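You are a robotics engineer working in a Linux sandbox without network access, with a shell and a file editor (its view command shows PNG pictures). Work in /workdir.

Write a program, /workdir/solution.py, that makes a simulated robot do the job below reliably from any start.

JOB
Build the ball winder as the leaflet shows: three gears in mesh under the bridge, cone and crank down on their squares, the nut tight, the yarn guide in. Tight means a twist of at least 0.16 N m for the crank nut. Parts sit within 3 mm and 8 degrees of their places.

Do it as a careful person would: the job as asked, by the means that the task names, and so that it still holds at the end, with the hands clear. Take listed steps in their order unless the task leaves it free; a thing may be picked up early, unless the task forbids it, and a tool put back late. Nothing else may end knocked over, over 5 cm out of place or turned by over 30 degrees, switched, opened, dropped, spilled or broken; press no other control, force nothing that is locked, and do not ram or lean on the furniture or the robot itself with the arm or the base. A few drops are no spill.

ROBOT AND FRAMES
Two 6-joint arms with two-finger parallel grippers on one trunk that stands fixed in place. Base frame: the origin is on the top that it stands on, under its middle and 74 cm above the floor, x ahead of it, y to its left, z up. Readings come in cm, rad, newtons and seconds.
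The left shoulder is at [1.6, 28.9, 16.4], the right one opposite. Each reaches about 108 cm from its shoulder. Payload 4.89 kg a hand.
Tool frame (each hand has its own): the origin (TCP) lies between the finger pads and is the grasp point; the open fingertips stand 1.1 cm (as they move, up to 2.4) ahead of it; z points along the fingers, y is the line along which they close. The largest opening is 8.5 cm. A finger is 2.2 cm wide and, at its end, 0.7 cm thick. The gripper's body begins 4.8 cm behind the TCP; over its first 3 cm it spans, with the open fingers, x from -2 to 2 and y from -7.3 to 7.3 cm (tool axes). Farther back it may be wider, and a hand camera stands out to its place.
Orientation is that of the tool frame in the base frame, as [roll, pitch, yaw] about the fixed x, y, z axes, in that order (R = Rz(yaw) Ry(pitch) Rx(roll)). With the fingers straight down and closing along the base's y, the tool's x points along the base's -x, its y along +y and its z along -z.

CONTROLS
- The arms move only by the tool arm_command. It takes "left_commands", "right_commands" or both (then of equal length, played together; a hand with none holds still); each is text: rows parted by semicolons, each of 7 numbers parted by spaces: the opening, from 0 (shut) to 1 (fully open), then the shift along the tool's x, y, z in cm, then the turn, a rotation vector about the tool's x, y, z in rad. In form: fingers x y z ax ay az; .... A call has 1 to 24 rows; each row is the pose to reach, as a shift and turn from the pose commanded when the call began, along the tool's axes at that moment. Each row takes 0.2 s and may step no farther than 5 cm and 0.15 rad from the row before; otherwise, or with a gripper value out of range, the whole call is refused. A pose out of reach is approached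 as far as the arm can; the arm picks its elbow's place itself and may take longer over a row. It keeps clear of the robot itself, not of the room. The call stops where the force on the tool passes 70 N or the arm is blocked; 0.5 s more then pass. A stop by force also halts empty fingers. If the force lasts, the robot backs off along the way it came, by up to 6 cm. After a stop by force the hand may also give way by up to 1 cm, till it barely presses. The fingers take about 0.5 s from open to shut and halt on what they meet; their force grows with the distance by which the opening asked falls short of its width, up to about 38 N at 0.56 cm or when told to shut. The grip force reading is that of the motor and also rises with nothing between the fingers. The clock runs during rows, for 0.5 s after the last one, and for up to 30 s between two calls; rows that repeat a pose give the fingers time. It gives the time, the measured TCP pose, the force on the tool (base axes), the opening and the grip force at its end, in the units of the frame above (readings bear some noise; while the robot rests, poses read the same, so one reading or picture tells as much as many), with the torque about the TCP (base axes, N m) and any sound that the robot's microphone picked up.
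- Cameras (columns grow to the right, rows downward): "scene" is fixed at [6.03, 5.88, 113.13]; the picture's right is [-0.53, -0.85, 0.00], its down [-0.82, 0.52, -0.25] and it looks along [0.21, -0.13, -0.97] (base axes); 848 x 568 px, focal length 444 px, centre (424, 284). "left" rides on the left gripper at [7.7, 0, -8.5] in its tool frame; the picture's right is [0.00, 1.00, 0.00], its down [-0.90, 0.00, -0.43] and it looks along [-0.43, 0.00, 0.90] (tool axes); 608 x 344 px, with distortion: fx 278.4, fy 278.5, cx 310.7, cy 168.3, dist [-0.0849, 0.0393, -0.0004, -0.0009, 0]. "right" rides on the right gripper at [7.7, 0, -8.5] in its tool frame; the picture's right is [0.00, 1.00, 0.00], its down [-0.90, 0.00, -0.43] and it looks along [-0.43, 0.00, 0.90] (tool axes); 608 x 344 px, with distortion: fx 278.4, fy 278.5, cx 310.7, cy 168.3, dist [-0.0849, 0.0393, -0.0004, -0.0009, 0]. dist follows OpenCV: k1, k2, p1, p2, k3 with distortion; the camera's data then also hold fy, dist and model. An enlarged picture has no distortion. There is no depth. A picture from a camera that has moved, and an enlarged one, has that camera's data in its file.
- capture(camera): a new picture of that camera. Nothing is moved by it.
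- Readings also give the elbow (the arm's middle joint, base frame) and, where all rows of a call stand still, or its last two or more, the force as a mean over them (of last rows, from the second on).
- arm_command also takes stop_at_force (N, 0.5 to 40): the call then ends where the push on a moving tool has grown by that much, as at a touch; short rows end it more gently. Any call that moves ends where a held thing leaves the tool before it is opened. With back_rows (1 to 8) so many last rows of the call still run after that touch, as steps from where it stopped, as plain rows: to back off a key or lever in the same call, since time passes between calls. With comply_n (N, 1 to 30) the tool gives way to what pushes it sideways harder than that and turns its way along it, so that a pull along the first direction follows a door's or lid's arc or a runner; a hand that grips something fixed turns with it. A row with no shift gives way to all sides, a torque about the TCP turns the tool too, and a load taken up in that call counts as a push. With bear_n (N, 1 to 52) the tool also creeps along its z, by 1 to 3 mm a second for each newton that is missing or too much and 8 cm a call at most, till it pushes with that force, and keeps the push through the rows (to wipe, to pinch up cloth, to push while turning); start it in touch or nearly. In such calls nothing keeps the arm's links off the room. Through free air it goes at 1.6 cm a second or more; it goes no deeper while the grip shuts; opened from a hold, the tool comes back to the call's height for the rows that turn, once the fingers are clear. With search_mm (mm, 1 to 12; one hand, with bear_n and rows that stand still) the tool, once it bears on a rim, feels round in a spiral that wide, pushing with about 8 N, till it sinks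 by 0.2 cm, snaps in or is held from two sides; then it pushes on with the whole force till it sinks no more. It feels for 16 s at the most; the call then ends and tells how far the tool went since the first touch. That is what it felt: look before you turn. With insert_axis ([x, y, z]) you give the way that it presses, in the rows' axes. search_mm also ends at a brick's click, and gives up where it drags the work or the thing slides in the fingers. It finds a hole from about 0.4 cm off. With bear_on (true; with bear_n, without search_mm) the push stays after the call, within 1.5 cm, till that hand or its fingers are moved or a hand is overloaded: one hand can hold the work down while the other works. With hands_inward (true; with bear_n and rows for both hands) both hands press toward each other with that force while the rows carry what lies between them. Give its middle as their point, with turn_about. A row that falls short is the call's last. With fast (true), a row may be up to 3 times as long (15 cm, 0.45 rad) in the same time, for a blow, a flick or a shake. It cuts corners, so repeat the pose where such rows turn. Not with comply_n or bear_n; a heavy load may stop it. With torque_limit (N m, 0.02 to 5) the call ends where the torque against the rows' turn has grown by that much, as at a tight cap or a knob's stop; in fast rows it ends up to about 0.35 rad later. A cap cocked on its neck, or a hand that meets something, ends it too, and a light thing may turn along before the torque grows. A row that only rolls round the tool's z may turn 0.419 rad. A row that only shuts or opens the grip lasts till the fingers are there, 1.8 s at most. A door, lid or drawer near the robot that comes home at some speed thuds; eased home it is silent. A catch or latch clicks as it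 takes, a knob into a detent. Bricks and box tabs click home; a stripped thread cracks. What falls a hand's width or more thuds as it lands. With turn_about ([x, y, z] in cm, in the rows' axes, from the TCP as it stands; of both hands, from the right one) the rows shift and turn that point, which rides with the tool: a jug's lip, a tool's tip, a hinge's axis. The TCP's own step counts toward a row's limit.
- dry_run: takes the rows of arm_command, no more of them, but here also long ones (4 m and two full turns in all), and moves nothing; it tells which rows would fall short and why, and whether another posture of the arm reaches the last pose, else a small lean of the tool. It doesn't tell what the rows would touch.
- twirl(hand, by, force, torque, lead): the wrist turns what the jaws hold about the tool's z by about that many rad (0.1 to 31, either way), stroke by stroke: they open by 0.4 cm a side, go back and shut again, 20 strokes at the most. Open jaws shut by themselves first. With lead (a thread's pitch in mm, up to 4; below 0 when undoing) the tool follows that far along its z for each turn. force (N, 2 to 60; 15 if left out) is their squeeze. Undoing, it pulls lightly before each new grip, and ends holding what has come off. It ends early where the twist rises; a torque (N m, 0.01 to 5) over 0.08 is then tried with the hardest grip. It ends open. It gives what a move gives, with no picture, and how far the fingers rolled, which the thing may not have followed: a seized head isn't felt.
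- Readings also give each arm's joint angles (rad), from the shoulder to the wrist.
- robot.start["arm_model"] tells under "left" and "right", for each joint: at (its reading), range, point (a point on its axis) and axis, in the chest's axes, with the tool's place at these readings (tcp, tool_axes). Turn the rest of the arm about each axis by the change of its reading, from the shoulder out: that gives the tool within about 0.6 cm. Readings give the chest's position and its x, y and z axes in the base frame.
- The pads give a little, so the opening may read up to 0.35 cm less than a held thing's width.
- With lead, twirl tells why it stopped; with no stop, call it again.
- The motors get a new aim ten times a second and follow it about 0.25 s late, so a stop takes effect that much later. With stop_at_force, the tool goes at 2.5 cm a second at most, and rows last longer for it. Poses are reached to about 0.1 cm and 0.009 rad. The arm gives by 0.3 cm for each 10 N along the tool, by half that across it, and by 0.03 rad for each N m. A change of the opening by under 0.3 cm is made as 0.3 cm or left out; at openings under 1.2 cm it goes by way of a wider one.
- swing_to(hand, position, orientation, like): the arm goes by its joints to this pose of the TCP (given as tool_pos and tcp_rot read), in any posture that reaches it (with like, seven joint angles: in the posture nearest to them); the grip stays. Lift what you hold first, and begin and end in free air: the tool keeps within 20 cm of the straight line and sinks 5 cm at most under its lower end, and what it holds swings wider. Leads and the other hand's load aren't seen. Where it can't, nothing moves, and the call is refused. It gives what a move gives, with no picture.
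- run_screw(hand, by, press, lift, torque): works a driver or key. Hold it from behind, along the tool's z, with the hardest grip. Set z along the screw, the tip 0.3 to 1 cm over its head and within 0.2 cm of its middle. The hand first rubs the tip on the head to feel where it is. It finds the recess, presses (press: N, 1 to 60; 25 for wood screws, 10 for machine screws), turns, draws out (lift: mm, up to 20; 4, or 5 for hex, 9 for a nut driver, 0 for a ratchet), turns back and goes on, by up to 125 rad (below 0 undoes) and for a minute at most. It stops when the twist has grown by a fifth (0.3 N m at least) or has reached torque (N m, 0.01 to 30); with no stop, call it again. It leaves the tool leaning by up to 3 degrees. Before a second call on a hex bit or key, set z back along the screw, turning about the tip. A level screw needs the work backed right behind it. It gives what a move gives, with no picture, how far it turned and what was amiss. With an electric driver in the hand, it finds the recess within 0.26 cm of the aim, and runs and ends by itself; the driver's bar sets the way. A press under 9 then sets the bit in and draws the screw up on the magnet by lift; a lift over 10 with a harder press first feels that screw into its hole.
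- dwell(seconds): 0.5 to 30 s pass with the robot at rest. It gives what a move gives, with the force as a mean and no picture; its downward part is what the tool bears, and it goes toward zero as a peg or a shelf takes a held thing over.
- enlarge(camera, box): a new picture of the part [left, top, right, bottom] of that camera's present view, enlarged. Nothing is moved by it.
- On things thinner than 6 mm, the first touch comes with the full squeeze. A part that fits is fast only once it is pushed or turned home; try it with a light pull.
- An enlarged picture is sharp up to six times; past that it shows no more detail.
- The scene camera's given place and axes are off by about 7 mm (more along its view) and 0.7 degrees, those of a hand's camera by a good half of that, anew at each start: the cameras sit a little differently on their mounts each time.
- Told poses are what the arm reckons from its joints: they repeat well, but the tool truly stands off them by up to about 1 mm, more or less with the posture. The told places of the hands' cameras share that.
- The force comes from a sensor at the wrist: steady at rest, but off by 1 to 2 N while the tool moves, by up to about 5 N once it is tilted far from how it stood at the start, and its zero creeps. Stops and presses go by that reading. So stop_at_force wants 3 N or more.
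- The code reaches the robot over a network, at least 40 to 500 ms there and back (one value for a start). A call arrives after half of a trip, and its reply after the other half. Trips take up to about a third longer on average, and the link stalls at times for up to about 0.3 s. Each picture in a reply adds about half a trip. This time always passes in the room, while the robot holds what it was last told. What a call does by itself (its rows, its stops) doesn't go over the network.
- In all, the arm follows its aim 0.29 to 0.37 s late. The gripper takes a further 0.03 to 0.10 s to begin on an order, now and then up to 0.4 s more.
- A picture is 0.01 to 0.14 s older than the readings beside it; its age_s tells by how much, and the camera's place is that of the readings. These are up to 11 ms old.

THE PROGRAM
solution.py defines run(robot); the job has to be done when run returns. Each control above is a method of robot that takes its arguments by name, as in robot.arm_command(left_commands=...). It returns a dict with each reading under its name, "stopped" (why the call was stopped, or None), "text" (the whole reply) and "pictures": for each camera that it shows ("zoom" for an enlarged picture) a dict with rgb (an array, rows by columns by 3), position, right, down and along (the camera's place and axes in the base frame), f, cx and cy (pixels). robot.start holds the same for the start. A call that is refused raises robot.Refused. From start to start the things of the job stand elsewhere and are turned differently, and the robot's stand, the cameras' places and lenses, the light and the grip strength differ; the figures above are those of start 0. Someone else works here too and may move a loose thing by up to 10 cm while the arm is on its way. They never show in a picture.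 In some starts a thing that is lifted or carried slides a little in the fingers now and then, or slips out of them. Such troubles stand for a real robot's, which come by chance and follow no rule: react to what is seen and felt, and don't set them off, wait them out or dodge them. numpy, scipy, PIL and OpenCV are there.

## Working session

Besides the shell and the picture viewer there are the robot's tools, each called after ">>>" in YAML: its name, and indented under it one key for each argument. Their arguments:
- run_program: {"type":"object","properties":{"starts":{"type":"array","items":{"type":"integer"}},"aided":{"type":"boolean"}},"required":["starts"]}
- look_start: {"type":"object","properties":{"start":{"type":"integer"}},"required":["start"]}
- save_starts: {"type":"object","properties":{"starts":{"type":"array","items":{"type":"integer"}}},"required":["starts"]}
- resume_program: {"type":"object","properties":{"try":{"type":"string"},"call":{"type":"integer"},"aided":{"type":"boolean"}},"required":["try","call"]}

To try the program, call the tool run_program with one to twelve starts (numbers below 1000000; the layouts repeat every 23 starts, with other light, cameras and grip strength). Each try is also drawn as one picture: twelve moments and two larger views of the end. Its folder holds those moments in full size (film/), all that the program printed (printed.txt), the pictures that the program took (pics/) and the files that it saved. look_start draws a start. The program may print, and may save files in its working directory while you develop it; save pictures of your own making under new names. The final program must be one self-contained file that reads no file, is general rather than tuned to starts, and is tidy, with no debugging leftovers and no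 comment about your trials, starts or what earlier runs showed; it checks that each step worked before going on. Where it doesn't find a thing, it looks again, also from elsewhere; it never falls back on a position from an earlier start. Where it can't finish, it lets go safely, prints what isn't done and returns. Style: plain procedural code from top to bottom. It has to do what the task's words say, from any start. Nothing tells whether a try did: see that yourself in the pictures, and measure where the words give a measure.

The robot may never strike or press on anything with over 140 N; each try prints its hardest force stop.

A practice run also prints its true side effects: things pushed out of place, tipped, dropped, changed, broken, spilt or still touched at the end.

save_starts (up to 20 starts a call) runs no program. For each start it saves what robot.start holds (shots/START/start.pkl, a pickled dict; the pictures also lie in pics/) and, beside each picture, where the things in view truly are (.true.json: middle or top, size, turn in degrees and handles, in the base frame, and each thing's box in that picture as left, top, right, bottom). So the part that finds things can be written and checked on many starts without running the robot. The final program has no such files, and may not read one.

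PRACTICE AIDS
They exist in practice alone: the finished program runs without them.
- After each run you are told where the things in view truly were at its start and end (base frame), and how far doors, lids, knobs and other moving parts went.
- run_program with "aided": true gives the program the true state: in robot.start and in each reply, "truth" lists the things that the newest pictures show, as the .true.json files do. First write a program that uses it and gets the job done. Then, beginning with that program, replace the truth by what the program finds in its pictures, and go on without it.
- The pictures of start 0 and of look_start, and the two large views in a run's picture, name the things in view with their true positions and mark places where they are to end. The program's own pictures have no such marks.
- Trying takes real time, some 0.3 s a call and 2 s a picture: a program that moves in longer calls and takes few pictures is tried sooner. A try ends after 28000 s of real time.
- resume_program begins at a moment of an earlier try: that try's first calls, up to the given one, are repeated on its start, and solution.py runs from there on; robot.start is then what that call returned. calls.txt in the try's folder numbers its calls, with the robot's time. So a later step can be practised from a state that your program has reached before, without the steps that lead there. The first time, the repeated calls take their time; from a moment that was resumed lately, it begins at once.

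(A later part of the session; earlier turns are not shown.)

```bash
cd /workdir && ls && wc -l src/*.py && cat build.sh nt.sh last.sh && cat devtail.py
```

```text
base1.pkl
base_lib.py
build.sh
cal1.pkl
dev.py
devlib.py
devtail.py
dry.pkl
e1.py
e2.py
e3.py
e4.py
e5.py
e6.py
ed.py
feat.pkl
last.sh
mkresume.py
mont.py
nt.sh
nut_29.pkl
nut_37.pkl
o1.txt
o2.txt
pics
runs
shots
solution.py
src
start0
sup.py
t1.py
t10.py
t11.py
t12.py
t13.py
t14.py
t15.py
t16.py
t17.py
t18.py
t19.py
t2.py
t20.py
t3.py
t4.py
t5.py
t6.py
t7.py
t8.py
t9.py
tab.py
v
v.png
x1.py
x2.py
  172 src/a_geom.py
   86 src/b_parts.py
  152 src/c_fit.py
  123 src/d_arm.py
  178 src/e_room.py
  134 src/f_find.py
  190 src/g_look.py
  136 src/h_task.py
  108 src/i_hold.py
  151 src/j_fit.py
   50 src/k_run.py
 1480 total
#!/bin/bash
cd /workdir; cat src/*.py "$@" > solution.py; python3 -m pyflakes solution.py 2>/dev/null; python3 -c "compile(open('solution.py').read(),'s','exec')"
#!/bin/bash
# nt.sh RUN [width]: notes without noise
grep -v "^ *dry:\|REFUSED dry\|'stop_at_force': 8}.*|  \[\]" runs/$1/notes.txt | cut -c1-${2:-200}
#!/bin/bash
# last.sh RUN STEP N [width]: notes of one step
awk -v s="do_step  $2" 'index($0,"> "s){p=1} p{print} p&&/^< do_step/{exit}' runs/$1/notes.txt | grep -v "^ *dry:\|REFUSED dry\|'stop_at_force': 8}.*|  \[\]\|< look_for  -> \[\|> look_for\|> close_in\|< take_hold  -> True\|> take_hold\|< lift  -> True\|> lift \|> fit_part\|> push_home\|> sits_right\|is_seated.*False off \[ *-\?[0-9][0-9]" | sed "s/arm_command //; s/'//g; s/: the force on the tool changed by as much as was asked;//; s/  */ /g" | head -$3 | cut -c1-${4:-170}
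awk -v s="do_step  $2" 'index($0,"> "s){p=1} p{print} p&&/^< do_step/{exit}' runs/$1/notes.txt | grep "dry:" | sed 's/.*dry: \([a-z]*\) hand.*(row [0-9]*: \([^;]*\);.*/\1 \2/' | sort | uniq -c


# ---- development only
import pickle, time as _time, traceback as _tb
_LOG, _NOTES, _PICS = [], [], []
np.set_printoptions(suppress=True, linewidth=170, precision=2)
_DEPTH = [0]
def _say(*a):
    _NOTES.append("  " * _DEPTH[0] + " ".join(str(x) for x in a))
    if globals().get("_ECHO"): print(_NOTES[-1], flush=True)
def _p(T):
    return "(%.2f %.2f %.2f h%.1f t%.1f)" % (*T[:3, 3], heading(T) if T[2, 2] > 0 else heading(T @ turn((0, 1, 0), 180)), tilt_of(T) if T[2, 2] > -0.3 else 180 - tilt_of(T))
def _f(x):
    if isinstance(x, np.ndarray) and x.shape == (4, 4): return _p(x)
    if isinstance(x, dict):
        if "robot" in x: return ""
        if "rgb" in x: return "pic%s" % x.get("n")
        if "ready" in x and "direct" in x: return "plan[%s direct=%s cost=%.1f w=%.1f/%.1f G=%s]" % (x["hand"], x["direct"], x["cost"], x["opening"], x["wide"], _p(x["pose"]))
        return "{}"
    if isinstance(x, (list, tuple)): return "[" + " ".join(_f(y) for y in x[:4]) + "]" if not (len(x) and isinstance(x[0], np.ndarray) and x[0].shape[1:] == (4,) and x[0].shape != (4, 4)) else ""
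    if isinstance(x, (float, np.floating)): return "%.2f" % x
    return str(x)
class _Rec:
    def __init__(s, robot):
        s.r = robot; s.start = robot.start; s.Refused = robot.Refused; s.n = 0; s.t = 0
        _LOG.append(("start", {}, dict(robot.start)))
    def __getattr__(s, name):
        f = getattr(s.r, name)
        def call(**kw):
            s.n += 1
            try:
                out = f(**kw)
            except s.Refused as e:
                _LOG.append((name, kw, ("refused", str(e)))); _say("REFUSED", name, e); raise
            _LOG.append((name, kw, dict(out))); s.t = out.get("time", s.t)
            h = "left" if "left_commands" in kw or kw.get("hand") == "left" else "right"
            if name == "dry_run":
                if "short" in out["text"]: _say("dry:", out["text"][:150].replace("\n", " "))
            elif name in ("twirl", "arm_command") and (out.get("stopped") or len(kw) > 1):
                _say("#%d t=%.0f %s %s" % (s.n, s.t, name, {k: v for k, v in kw.items() if "commands" not in k}), out[h + "_tool_pos"], "F", out[h + "_ft_force"], "M", out[h + "_moment"], "w", out[h + "_width"], "|", (out.get("stopped") or "").replace("stopped in ", "")[:75],
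                     [l for l in out["text"].split("\n") if not l.startswith(("left", "right", "time", "chest")) and "stopped" not in l])
            return out
        return call
def _trace(name, after=None, nest=True):
    f = globals().get(name)
    if f is None: return
    def g(*a, **k):
        args = " ".join(_f(x) for x in a)
        if nest: _say(">", name, args, "#%d t=%.0f" % (_R[0].n, _R[0].t))
        _DEPTH[0] += nest; t = _time.process_time()
        try: out = f(*a, **k)
        finally: _DEPTH[0] -= nest
        t = _time.process_time() - t
        _say("<" if nest else "=", name, "" if nest else args, "->", _f(out), after(out, *a) if after else "", "(%.0fs)" % t if t > 3 else "")
        return out
    globals()[name] = g
_take = take
def take(cell, hand, *a, **k):
    s = _take(cell, hand, *a, **k); s["n"] = len(_PICS)
    _PICS.append(dict(call=_R[0].n, shot={k: v for k, v in s.items() if k not in ("lab", "rgb")}, at=dict(cell["at"]), held=dict(cell["held"]), done=list(cell["done"]), mount=dict(cell["mount"]), what=a[:1]))
    return s
for _n in ("do_step", "look_for", "close_in", "take_hold", "lift", "fit_part", "put_down", "sits_right", "tighten", "lose", "push_home", "twist_on_nut"): _trace(_n)
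for _n in ("locate", "find_board"): _trace(_n, nest=False)
_trace("calibrate", lambda o, c, h: "%s base %s" % (to_vector(c["mount"][h]).round(4).tolist(), _p(c["at"]["base"])), False)
_trace("follow_base", lambda o, c, s: "%s sup %.2f" % (_p(c["at"]["base"]), edge_support(SHAPES["base"], c["at"]["base"], s, sight_blocks(c, s, "base"))), False)
_trace("sightings", nest=False)
_trace("is_seated", lambda o, c, n, *a: "off %s" % (to_vector(inv(nearest_seat(c, n, c["at"][n])) @ c["at"][n]) * (1, 1, 1, 57, 57, 57)).round(2), False)
_lsq = least_squares
def least_squares(*a, **k):
    out = _lsq(*a, **k); _say("cal rms %.2f" % np.sqrt(np.mean(out.fun ** 2)), ["%.2f" % edge_support(SHAPES["base"], k["args"][0] if 0 else shift(*out.x[6:8]) @ k["args"][0] @ spin(out.x[8]), [dict(s[0], pose=s[0]["told"] @ from_vector(out.x))]) for s in k["args"][1]]); return out
_refined = refined
def refined(name, T, shots, *a, **k):
    out = _refined(name, T, shots, *a, **k)
    if _tb.extract_stack()[-2].name not in ("locate", "calibrate"):
        _say("refined", name, _f(shots), "%.2f" % out[0], _p(out[1]), "by", (apply(out[1], SHAPES[name]["middle"]) - apply(T, SHAPES[name]["middle"])), np.degrees(to_vector(out[1] @ inv(T))[3:]))
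    return out
_run = run
_R = []
def run(robot):
    t0 = _time.process_time(); _R.append(_Rec(robot))
    if "_ST" in globals(): _LOG[0] = ("start", {}, dict(_ST["start"], **_ST["now"]))
    try:
        _run(_R[0])
    except Exception:
        _say(_tb.format_exc()); print(_tb.format_exc()[-400:])
    finally:
        print("cpu %.0f s, pictures %d" % (_time.process_time() - t0, len(_PICS)))
        for e in _LOG:
            if isinstance(e[2], dict) and e[0] == "enlarge": e[2]["pictures"] = {"zoom": dict(e[2]["pictures"]["zoom"])}
        pickle.dump(_LOG, open("log.pkl", "wb")); pickle.dump(_PICS, open("shots.pkl", "wb")); open("notes.txt", "w").write("\n".join(_NOTES) + "\n")
```

```bash
cd /workdir && cat src/a_geom.py src/b_parts.py src/c_fit.py
```

```text
from functools import lru_cache
from itertools import islice, product

import cv2
import numpy as np
from scipy.optimize import least_squares
from scipy.spatial import ConvexHull
from scipy.spatial.distance import cdist
from scipy.spatial.transform import Rotation

# ---------------------------------------------------------------- poses (4 x 4, cm, degrees)

UP = np.array([0.0, 0.0, 1.0])


def unit(v):
    return np.asarray(v, float) / max(np.linalg.norm(v), 1e-12)


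def pose(place=(0, 0, 0), axes=np.eye(3)):
    T = np.eye(4)
    T[:3, :3], T[:3, 3] = axes, place
    return T


def shift(x=0.0, y=0.0, z=0.0):
    return pose((x, y, z))


def turn(axis, degrees):
    return pose(axes=cv2.Rodrigues(unit(axis) * np.radians(degrees))[0])


def spin(degrees):
    return turn(UP, degrees)


def inv(T):
    return pose(-T[:3, :3].T @ T[:3, 3], T[:3, :3].T)


def apply(T, points):
    return np.asarray(points, float) @ T[:3, :3].T + T[:3, 3]


def from_vector(v):
    return pose(v[:3], cv2.Rodrigues(np.array(v[3:6], float))[0])


def to_vector(T):
    return np.r_[T[:3, 3], Rotation.from_matrix(T[:3, :3]).as_rotvec()]


def angle_between(a, b):
    return np.degrees(np.arccos(np.clip(unit(a) @ unit(b), -1, 1)))


def tilt_of(T):
    return angle_between(T[:3, 2], UP)


def heading(T):
    return np.degrees(np.arctan2(T[1, 0] - T[0, 1], T[0, 0] + T[1, 1]))


def wrap(degrees, period=360.0):
    return (degrees + period / 2) % period - period / 2


def leaning_to(direction):
    """The shortest turn that brings the z axis into this direction."""
    axis = np.cross(UP, direction)
    return turn(axis if np.linalg.norm(axis) > 1e-9 else (1, 0, 0), angle_between(UP, direction))


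# ---------------------------------------------------------------- shapes

def ring(radius, z, x=0.0, y=0.0, n=36):
    a = np.arange(n) * 2 * np.pi / n
    return np.c_[x + radius * np.cos(a), y + radius * np.sin(a), np.full(n, z)]


def rect(half_x, half_y, z, x=0.0, y=0.0):
    return np.array([[x + a * half_x, y + b * half_y, z] for a, b in ((1, 1), (-1, 1), (-1, -1), (1, -1))])


def lathe(profile, x=0.0, y=0.0, n=36):
    return np.vstack([ring(radius, z, x, y, n) for radius, z in profile])


def block(half_x, half_y, low, high, x=0.0, y=0.0):
    return np.vstack([rect(half_x, half_y, low, x, y), rect(half_x, half_y, high, x, y)])


def grown(points, r):
    ways = np.array([unit(np.array(v) - 1.0) for v in np.ndindex(3, 3, 3) if v != (1, 1, 1)])
    return (np.array(points)[:, None] + r * ways).reshape(-1, 3)


def rounded(half_x, half_y, low, high, r, x=0.0, y=0.0):
    return grown(block(half_x - r, half_y - r, low + r, high - r, x, y), r)


def planes_of(points):
    return np.unique(ConvexHull(points).equations.round(6), axis=0)


def thinned(points, spacing):
    return points[np.unique(np.round(points / spacing), axis=0, return_index=True)[1]]


def make_shape(solids, smooth=(), rims=(), bulk=None, spacing=0.15):
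    """A thing made of convex solids (smooth ones show no creases) and the rims of holes (points, normal, depth).

    Points along its edges are matched to pictures; its bulk is a plainer outline that hides and hinders others."""
    edges = []
    for k, points in enumerate([*solids, *smooth]):
        hull = ConvexHull(points)
        face, side = np.nonzero(hull.neighbors > np.arange(len(hull.neighbors))[:, None])
        n1, n2 = hull.equations[face, :3], hull.equations[hull.neighbors[face, side], :3]
        a, b = (points[hull.simplices[face, (side + s) % 3]] for s in (1, 2))
        bend = (n1 * n2).sum(1)
        edges.append(np.c_[a, b, n1, n2, (bend < 0.9) & (k < len(solids)), 0 * bend][bend < 0.99999])
    for points, normal, depth in rims:
        edges.append(np.c_[points, np.roll(points, 1, 0), np.tile((*normal, *normal, 1, depth), (len(points), 1))])
    edges = np.vstack(edges)
    span = edges[:, 3:6] - edges[:, :3]
    length = np.linalg.norm(span, axis=1)
    count = np.maximum(1, np.round(length / spacing)).astype(int)
    own = np.repeat(np.arange(len(edges)), count)
    part = (np.concatenate([np.arange(c) for c in count]) + 0.5) / count[own]
    point, n1, n2 = edges[own, :3] + span[own] * part[:, None], edges[own, 6:9], edges[own, 9:12]
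    planes, bend = [planes_of(p) for p in [*solids, *smooth]], (n1 * n2).sum(1, keepdims=True)
    beyond = [point + 0.02 * (a - bend * b) - 0.002 * b for a, b in ((n1, n2), (n2, n1))]
    real = (bend[:, 0] > 0.9) | (np.minimum(*(clearance(planes, p) for p in beyond)) > 0)
    own, point, n1, n2 = own[real], point[real], n1[real], n2[real]
    corners = np.vstack([*solids, *smooth])
    low, high, bulk = corners.min(0), corners.max(0), bulk or [*solids, *smooth]
    return dict(point=point, tangent=span[own] / length[own, None], n1=n1, n2=n2, sharp=edges[own, 12] > 0,
                level1=(point * n1).sum(1), level2=(point * n2).sum(1),
                weight=np.minimum(1.0, length[own] / count[own] / spacing),
                lifted=point + (0.012 + edges[own, 13:] / 2) * (n1 + n2),
                planes=planes, corners=corners[ConvexHull(corners).vertices],
                lumps=bulk, bulk=[planes_of(p) for p in bulk], skin=thinned(point, 0.4),
                middle=(low + high) / 2, size=np.linalg.norm(high - low), longest=np.eye(3)[np.argmax(high - low)])


def move_planes(T, solids):
    return [planes @ inv(T) for planes in solids]


def stacked(solids):
    return np.vstack(solids).astype(np.float32), np.cumsum([0] + [len(p) for p in solids[:-1]])


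def crosses(solids, starts, ends):
    """Which of the lines from starts to ends pass through one of the solids."""
    planes, first = stacked(solids)
    height = planes[:, :3] @ starts.T.astype(np.float32) + planes[:, 3:]
    rate = planes[:, :3] @ (ends - starts).T.astype(np.float32)
    t = -height / np.where(np.abs(rate) < 1e-9, np.float32(1e-9), rate)
    enter = np.maximum.reduceat(np.where(rate <= -1e-9, t, 0), first)
    leave = np.minimum.reduceat(np.where(rate > -1e-9, t, 1), first)
    return (np.maximum(enter, 0) < np.minimum(leave, 1)).any(0)


def clearance(solids, points):
    """How far each point stays outside all of the solids (below 0: inside one)."""
    planes, first = stacked(solids)
    return np.maximum.reduceat(planes[:, :3] @ points.T.astype(np.float32) + planes[:, 3:], first).min(0)


# ---------------------------------------------------------------- the kit

BOARD_TOP = 0.9
AXLES = dict(large=6.22, idler=-0.16, small=-4.44)
TEETH = dict(large=24, idler=18, small=10)
DOWELS = (-7.62, 11.32)
SOCKET = -11.23
STAND, RESTS = (-2.0, -31.0), (3.5, 0.0)
THREAD_START, THREAD_END, PITCH = 8.05, 7.25, 0.125
TIGHT = 0.16


def board_shape():
    rests = [rounded(2.9, 0.5, 0.7, 1.7, 0.08, RESTS[0], y) for y in (-6.0, 6.0)]
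    strips = [rounded(2.0, 0.5, 0.7, 1.7, 0.08, -11.5, y) for y in (-19.5, -24.2)]
    return make_shape([], [block(16, 41, 0, BOARD_TOP), rounded(1.3, 1.8, 0.7, 2.7, 0.08, *STAND), *rests, *strips],
                      spacing=0.4)


def base_shape():
    pins = [(y, 0.9, 2.4, 0.4, top) for y, top in zip(AXLES.values(), (8.5, 4.8, 7.0))]
    pins += [(y, 0.8, 5.0, 0.3, 5.9) for y in DOWELS]
    solids, bulk = [], [block(4.79, 13.0, BOARD_TOP, 2.1), block(1.2, 1.2, 2.0, 3.97, 0, SOCKET)]
    for y, foot, shoulder, radius, top in pins:
        solids += [lathe([(foot, 2.05), (foot, shoulder)], 0, y),
                   lathe([(radius, shoulder - 0.03), (radius, top - 0.16), (radius - 0.12, top)], 0, y, 24)]
        bulk += [lathe([(foot, 2.05), (foot, shoulder)], 0, y, 12), lathe([(radius, 2.05), (radius, top)], 0, y, 8)]
    smooth = [rounded(4.79, 13.0, BOARD_TOP, 2.1, 0.1), rounded(1.2, 1.2, 1.5, 3.97, 0.1, 0, SOCKET)]
    return make_shape(solids, smooth, [(rect(0.5, 0.31, 3.97, 0, SOCKET), UP, 0)], bulk)


def gear_shape(teeth, hub, top):
    root, tip = 0.15 * teeth - 0.35, 0.15 * teeth + 0.27
    flank = [(root - 0.06, 0.24), (root + 0.25, 0.215), (tip, 0.07)]
    tooth = np.array([(x, s * y, z) for x, y in flank for s in (1, -1) for z in (0.16, 0.84)]
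                     + [(x, s * 0.075, z) for x in (root - 0.06, tip - 0.03) for s in (1, -1) for z in (0, 1)])
    solids = [lathe([(root, 0), (root, 1)], n=48), lathe([(1.1, 0.95), (1.1, hub - 0.1), (1.0, hub)])]
    solids += [apply(spin(360 * k / teeth), tooth) for k in range(teeth)]
    bulk = [lathe([(tip, 0), (tip, 1)], n=20), lathe([(1.1, 0), (1.1, hub)], n=12)]
    if top > hub:
        solids.append(np.vstack([block(0.7, 0.7, hub - 0.05, top - 0.155), rect(0.58, 0.58, top)]))
        bulk.append(solids[-1])
    return make_shape(solids, [], [(ring(0.42, top, n=24), UP, 0)], bulk, 0.12)


def bridge_shape():
    holes = [(-9.47, 0.34), (9.47, 0.34), (-6.28, 1.18), (4.36, 1.18)]
    rims = [(ring(r + more, z, 0, y), UP, 0.9 - z) for y, r in holes for more, z in ((0.12, 0.9), (0, 0.76))]
    return make_shape([], [rounded(1.89, 10.66, 0, 0.9, 0.1)], rims, spacing=0.2)


def crank_shape():
    knob = lathe([(0.33, 1.18), (0.81, 2.2), (0.81, 4.2), (0.62, 4.4)], 5.04, 0, 24)
    rims = [(rect(0.78, 0.78, 1.2), UP, 0), (rect(0.82, 0.82, 0), -UP, 0)]
    return make_shape([], [rounded(3.7, 1.3, 0, 1.2, 0.1, 2.35), knob], rims)


def nut_shape():
    knurl, boss = [(0.9, 0.45), (1.45, 0.58), (1.45, 1.7), (1.245, 1.9)], lathe([(0.89, 0), (0.89, 0.5)], n=24)
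    rims = [(ring(0.51, 1.9, n=16), UP, 0), (ring(0.51, 0, n=16), -UP, 0)]
    solids = [apply(spin(way), lathe(knurl, n=8)) for way in (11.25, -11.25)]
    return make_shape([*solids, boss], [], rims, [0.97 * lathe(knurl, n=16), boss], 0.08)


def cone_shape():
    outline = [[(4.0, 0), (4.0, 0.5)], [(2.14, 0.48), (1.75, 7.6), (1.41, 8.0)]]
    rims = [(ring(2.16, 0.5), UP, 0), (ring(1.76, 7.6), UP, 0)]
    rims += [(rect(0.83, 0.83, 0), -UP, 0), (rect(0.72, 0.72, 0.15), -UP, 0.15)]
    return make_shape([lathe(p, n=48) for p in outline], [], rims, [lathe(p, n=16) for p in outline], 0.2)


def guide_shape():
    wire = ring(0.19, 0, 0.9, 0, 8)[:, [0, 2, 1]]
    bead = np.vstack([wire, apply(spin(30), wire)])
    eye = [apply(shift(0, 0, 9.35) @ turn((1, 0, 0), 90) @ spin(30 * k), bead) for k in range(12)]
    post = [rounded(0.69, 0.6, 1.43, 8.37, 0.08), np.vstack([rect(0.4, 0.18, 0), block(0.49, 0.28, 0.1, 1.45)])]
    return make_shape([], post + eye, bulk=post + [np.vstack(eye)])


SHAPES = dict(board=board_shape(), base=base_shape(), large=gear_shape(24, 3.6, 4.8), idler=gear_shape(18, 2.4, 2.4),
              small=gear_shape(10, 3.6, 4.8), bridge=bridge_shape(), crank=crank_shape(), nut=nut_shape(),
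              cone=cone_shape(), guide=guide_shape())
SQUARE = make_shape([np.vstack([block(0.7, 0.7, 3.6, 4.645), rect(0.58, 0.58, 4.8)])], spacing=0.1)
STEPS = ("large", "idler", "small", "bridge", "crank", "nut", "cone", "guide")




# ---------------------------------------------------------------- fitting shapes to pictures

def project(shot, points):
    q = apply(inv(shot["pose"]), points)
    return q[..., :2] / np.maximum(q[..., 2:], 0.5) * shot["f"] + (shot["cx"], shot["cy"])


def rays(shot, pixels):
    pixels = np.atleast_2d(pixels)
    way = np.c_[(pixels - (shot["cx"], shot["cy"])) / shot["f"], np.ones(len(pixels))] @ shot["pose"][:3, :3].T
    return way / np.linalg.norm(way, axis=1, keepdims=True)


def on_level(shot, pixels, z):
    way, eye = rays(shot, pixels), shot["pose"][:3, 3]
    return eye + way * ((z - eye[2]) / np.minimum(way[:, 2], -1e-3))[:, None]


def in_picture(shot, uv, border=3):
    height, width = shot["rgb"].shape[:2]
    return ((uv > border) & (uv < (width - 1 - border, height - 1 - border))).all(-1)


def sample(image, uv):
    uv = uv.astype(np.float32)
    return cv2.remap(image, uv[..., 0], uv[..., 1], cv2.INTER_LINEAR, borderMode=cv2.BORDER_REPLICATE)


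def visible_edges(shape, T, shot, others=(), most=700):
    """Edge points of the shape that this picture can show: place, tangent and weight, in the shape's frame."""
    eye = apply(inv(T), shot["pose"][:3, 3])
    f1, f2 = shape["n1"] @ eye > shape["level1"], shape["n2"] @ eye > shape["level2"]
    keep = np.nonzero((f1 != f2) | (f1 & shape["sharp"]))[0]
    keep = keep[in_picture(shot, project(shot, apply(T, shape["point"][keep])))]
    stride = 1 + len(keep) // (2 * most)
    keep = keep[::stride]
    if len(keep):
        hiding = shape["planes"] + move_planes(inv(T), [*others, *shot["hiding"]])
        keep = keep[~crosses(hiding, shape["lifted"][keep], eye[None])]
    return shape["point"][keep], shape["tangent"][keep], (shape["weight"] * np.where(f1 & f2, 0.5, 1.0))[keep] * stride


def edge_profiles(shot, points, tangents, reach):
    """The change of colour across each edge point, for steps of one pixel out to the reach."""
    uv = project(shot, points)
    along = project(shot, points + 0.01 * tangents) - uv
    along /= np.linalg.norm(along, axis=1, keepdims=True) + 1e-12
    across = np.c_[-along[:, 1], along[:, 0]]
    line = uv[:, None] + np.arange(-reach - 2, reach + 3)[:, None] * across[:, None]
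    colour = sum(sample(shot["lab"], line + s * along[:, None]) for s in (-1.5, 0, 1.5)) / 3
    return np.linalg.norm(colour[:, 2:] - colour[:, :-2], axis=2) / 2, across


def match_edges(shot, points, tangents, reach):
    """For each edge point: the way across it, the offset of the picture's edge in pixels, and how clear that is."""
    slope, across = edge_profiles(shot, points, tangents, reach)
    inner, steps = slope[:, 1:-1], np.arange(-reach, reach + 1)
    peak = (inner >= slope[:, :-2]) & (inner > slope[:, 2:])
    merit = peak * inner / (inner + 4.0) * np.exp(-1.5 * (steps / reach) ** 2)
    k, n = merit.argmax(1), np.arange(len(points))
    a, b, c = slope[n, k], slope[n, k + 1], slope[n, k + 2]
    offset = steps[k] + 0.5 * (a - c) / np.minimum(a - 2 * b + c, -1e-6)
    return across, np.clip(offset, -reach, reach), peak[n, k] * b ** 2 / (b ** 2 + 6.0)


def edge_equations(shot, T, edges, reach, centre):
    """Weighted equations for a small move of the shape (a shift, and a turn about centre), in pixels."""
    points, tangents = apply(T, edges[0]), edges[1] @ T[:3, :3].T
    across, offset, clear = match_edges(shot, points, tangents, reach)
    q = apply(inv(shot["pose"]), points)
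    way = np.c_[across, -(across * q[:, :2]).sum(1) / q[:, 2]] * (shot["f"] / q[:, 2:]) @ shot["pose"][:3, :3].T
    weight = np.sqrt(edges[2] * clear / (1 + (offset / (0.35 * reach)) ** 2))
    return np.c_[way, np.cross(points - centre, way)] * weight[:, None], offset * weight


def edge_support(shape, T, shots, others=()):
    """The share of the shape's visible edges that the pictures bear out, from 0 to 1; each direction counts alike."""
    found, total = np.zeros(4), np.full(4, 1e-9)
    for shot in shots:
        points, tangents, weight = visible_edges(shape, T, shot, others)
        if len(points):
            across, offset, clear = match_edges(shot, apply(T, points), tangents @ T[:3, :3].T, 4)
            along = project(shot, apply(T, shape["middle"] + np.array([(0, 0, 0), shape["longest"]])))
            way = np.arctan2(*across.T) - np.arctan2(*(along[1] - along[0]))
            way = np.round(way * 4 / np.pi).astype(int) % 4
            found += np.bincount(way, weight * clear * np.exp(-(offset / 1.5) ** 2), 4)
            total += np.bincount(way, weight, 4)
    return np.exp(np.average(np.log(found / total + 0.05), weights=total / (total + 0.1 * total.sum()))) - 0.05


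def moved(T, step, centre):
    return pose(centre) @ from_vector(step) @ pose(-centre) @ T


def fit_edges(shape, T, shots, slack=(0.2, 0.1, 0.05), stiff=(0, 0, 0, 0, 0, 0), others=()):
    """Move the shape until its edges lie on those of the pictures; stiff holds back single ways of moving."""
    gone, stiff = np.zeros(6), np.array(stiff, float)
    for reach_cm in slack:
        edges = [visible_edges(shape, T, shot, others) for shot in shots]
        for _ in range(3):
            centre = apply(T, shape["middle"])
            A, b = [np.diag(stiff), np.diag([8.0] * 3 + [15.0] * 3)], [-stiff * gone, np.zeros(6)]
            for shot, seen in zip(shots, edges):
                if len(seen[0]):
                    reach = max(3, int(reach_cm * shot["f"] / np.linalg.norm(centre - shot["pose"][:3, 3]) + 0.5))
                    rows, offsets = edge_equations(shot, T, seen, reach, centre)
                    A.append(rows)
                    b.append(offsets)
            step = np.linalg.lstsq(np.vstack(A), np.concatenate(b), rcond=None)[0]
            T, gone = moved(T, step, centre), gone + step
    return T


def edge_fields(shot, scale):
    """For eight directions, how much each pixel of the shrunk picture looks like an edge across that direction."""
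    lab = cv2.resize(shot["lab"], None, fx=scale, fy=scale, interpolation=cv2.INTER_AREA)
    gx, gy = cv2.Sobel(lab, -1, 1, 0) / 8, cv2.Sobel(lab, -1, 0, 1) / 8
    total = (gx ** 2 + gy ** 2).sum(2) + 1e-6
    ways = np.arange(8) * np.pi / 8
    fields = [total / (total + 8) * (((gx * np.cos(a) + gy * np.sin(a)) ** 2).sum(2) / total) ** 3 for a in ways]
    return np.array([np.pad(cv2.GaussianBlur(f.astype(np.float32), (0, 0), 0.6), 1) for f in fields])


def best_matches(shape, guesses, shots, radius, step, others=(), ways=np.eye(3)[:2]):
    """Slide each guess along two ways and rate how its edges meet those of the pictures: (rating, pose), best first."""
    line = np.arange(-round(radius / step), round(radius / step) + 1) * step
    grid = np.array([(a, b) for a in line for b in line if np.hypot(a, b) <= radius + step / 2]) @ ways
    middle = apply(guesses[0], shape["middle"])
    scales = [min(1.0, 1.3 * np.linalg.norm(middle - s["pose"][:3, 3]) / s["f"] / step) for s in shots]
    fields = [edge_fields(shot, scale) for shot, scale in zip(shots, scales)]
    found = []
    for T in guesses:
        rating, total = np.zeros(len(grid)), 0.0
        for shot, scale, field in zip(shots, scales, fields):
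            points, tangents, weight = visible_edges(shape, T, shot, others, 110)
            if len(points):
                points = apply(T, points)
                along = project(shot, points + 0.01 * tangents @ T[:3, :3].T) - project(shot, points)
                way = np.round(np.arctan2(along[:, 0], -along[:, 1]) * 8 / np.pi).astype(int) % 8
                x, y, z = (apply(inv(shot["pose"]), points).T[:, None] + (grid @ shot["pose"][:3, :3]).T[..., None])
                zoom = scale * shot["f"] / np.maximum(z, 0.5)
                u = np.clip(x * zoom + (shot["cx"] + 0.5) * scale + 1, 0, field.shape[2] - 1).astype(int)
                v = np.clip(y * zoom + (shot["cy"] + 0.5) * scale + 1, 0, field.shape[1] - 1).astype(int)
                rating += field[way, v, u] @ weight
                total += weight.sum()
        k = rating.argmax()
        found.append((rating[k] / (total + 2 * shape["size"]), pose(grid[k]) @ T))
    return sorted(found, key=lambda match: -match[0])
```

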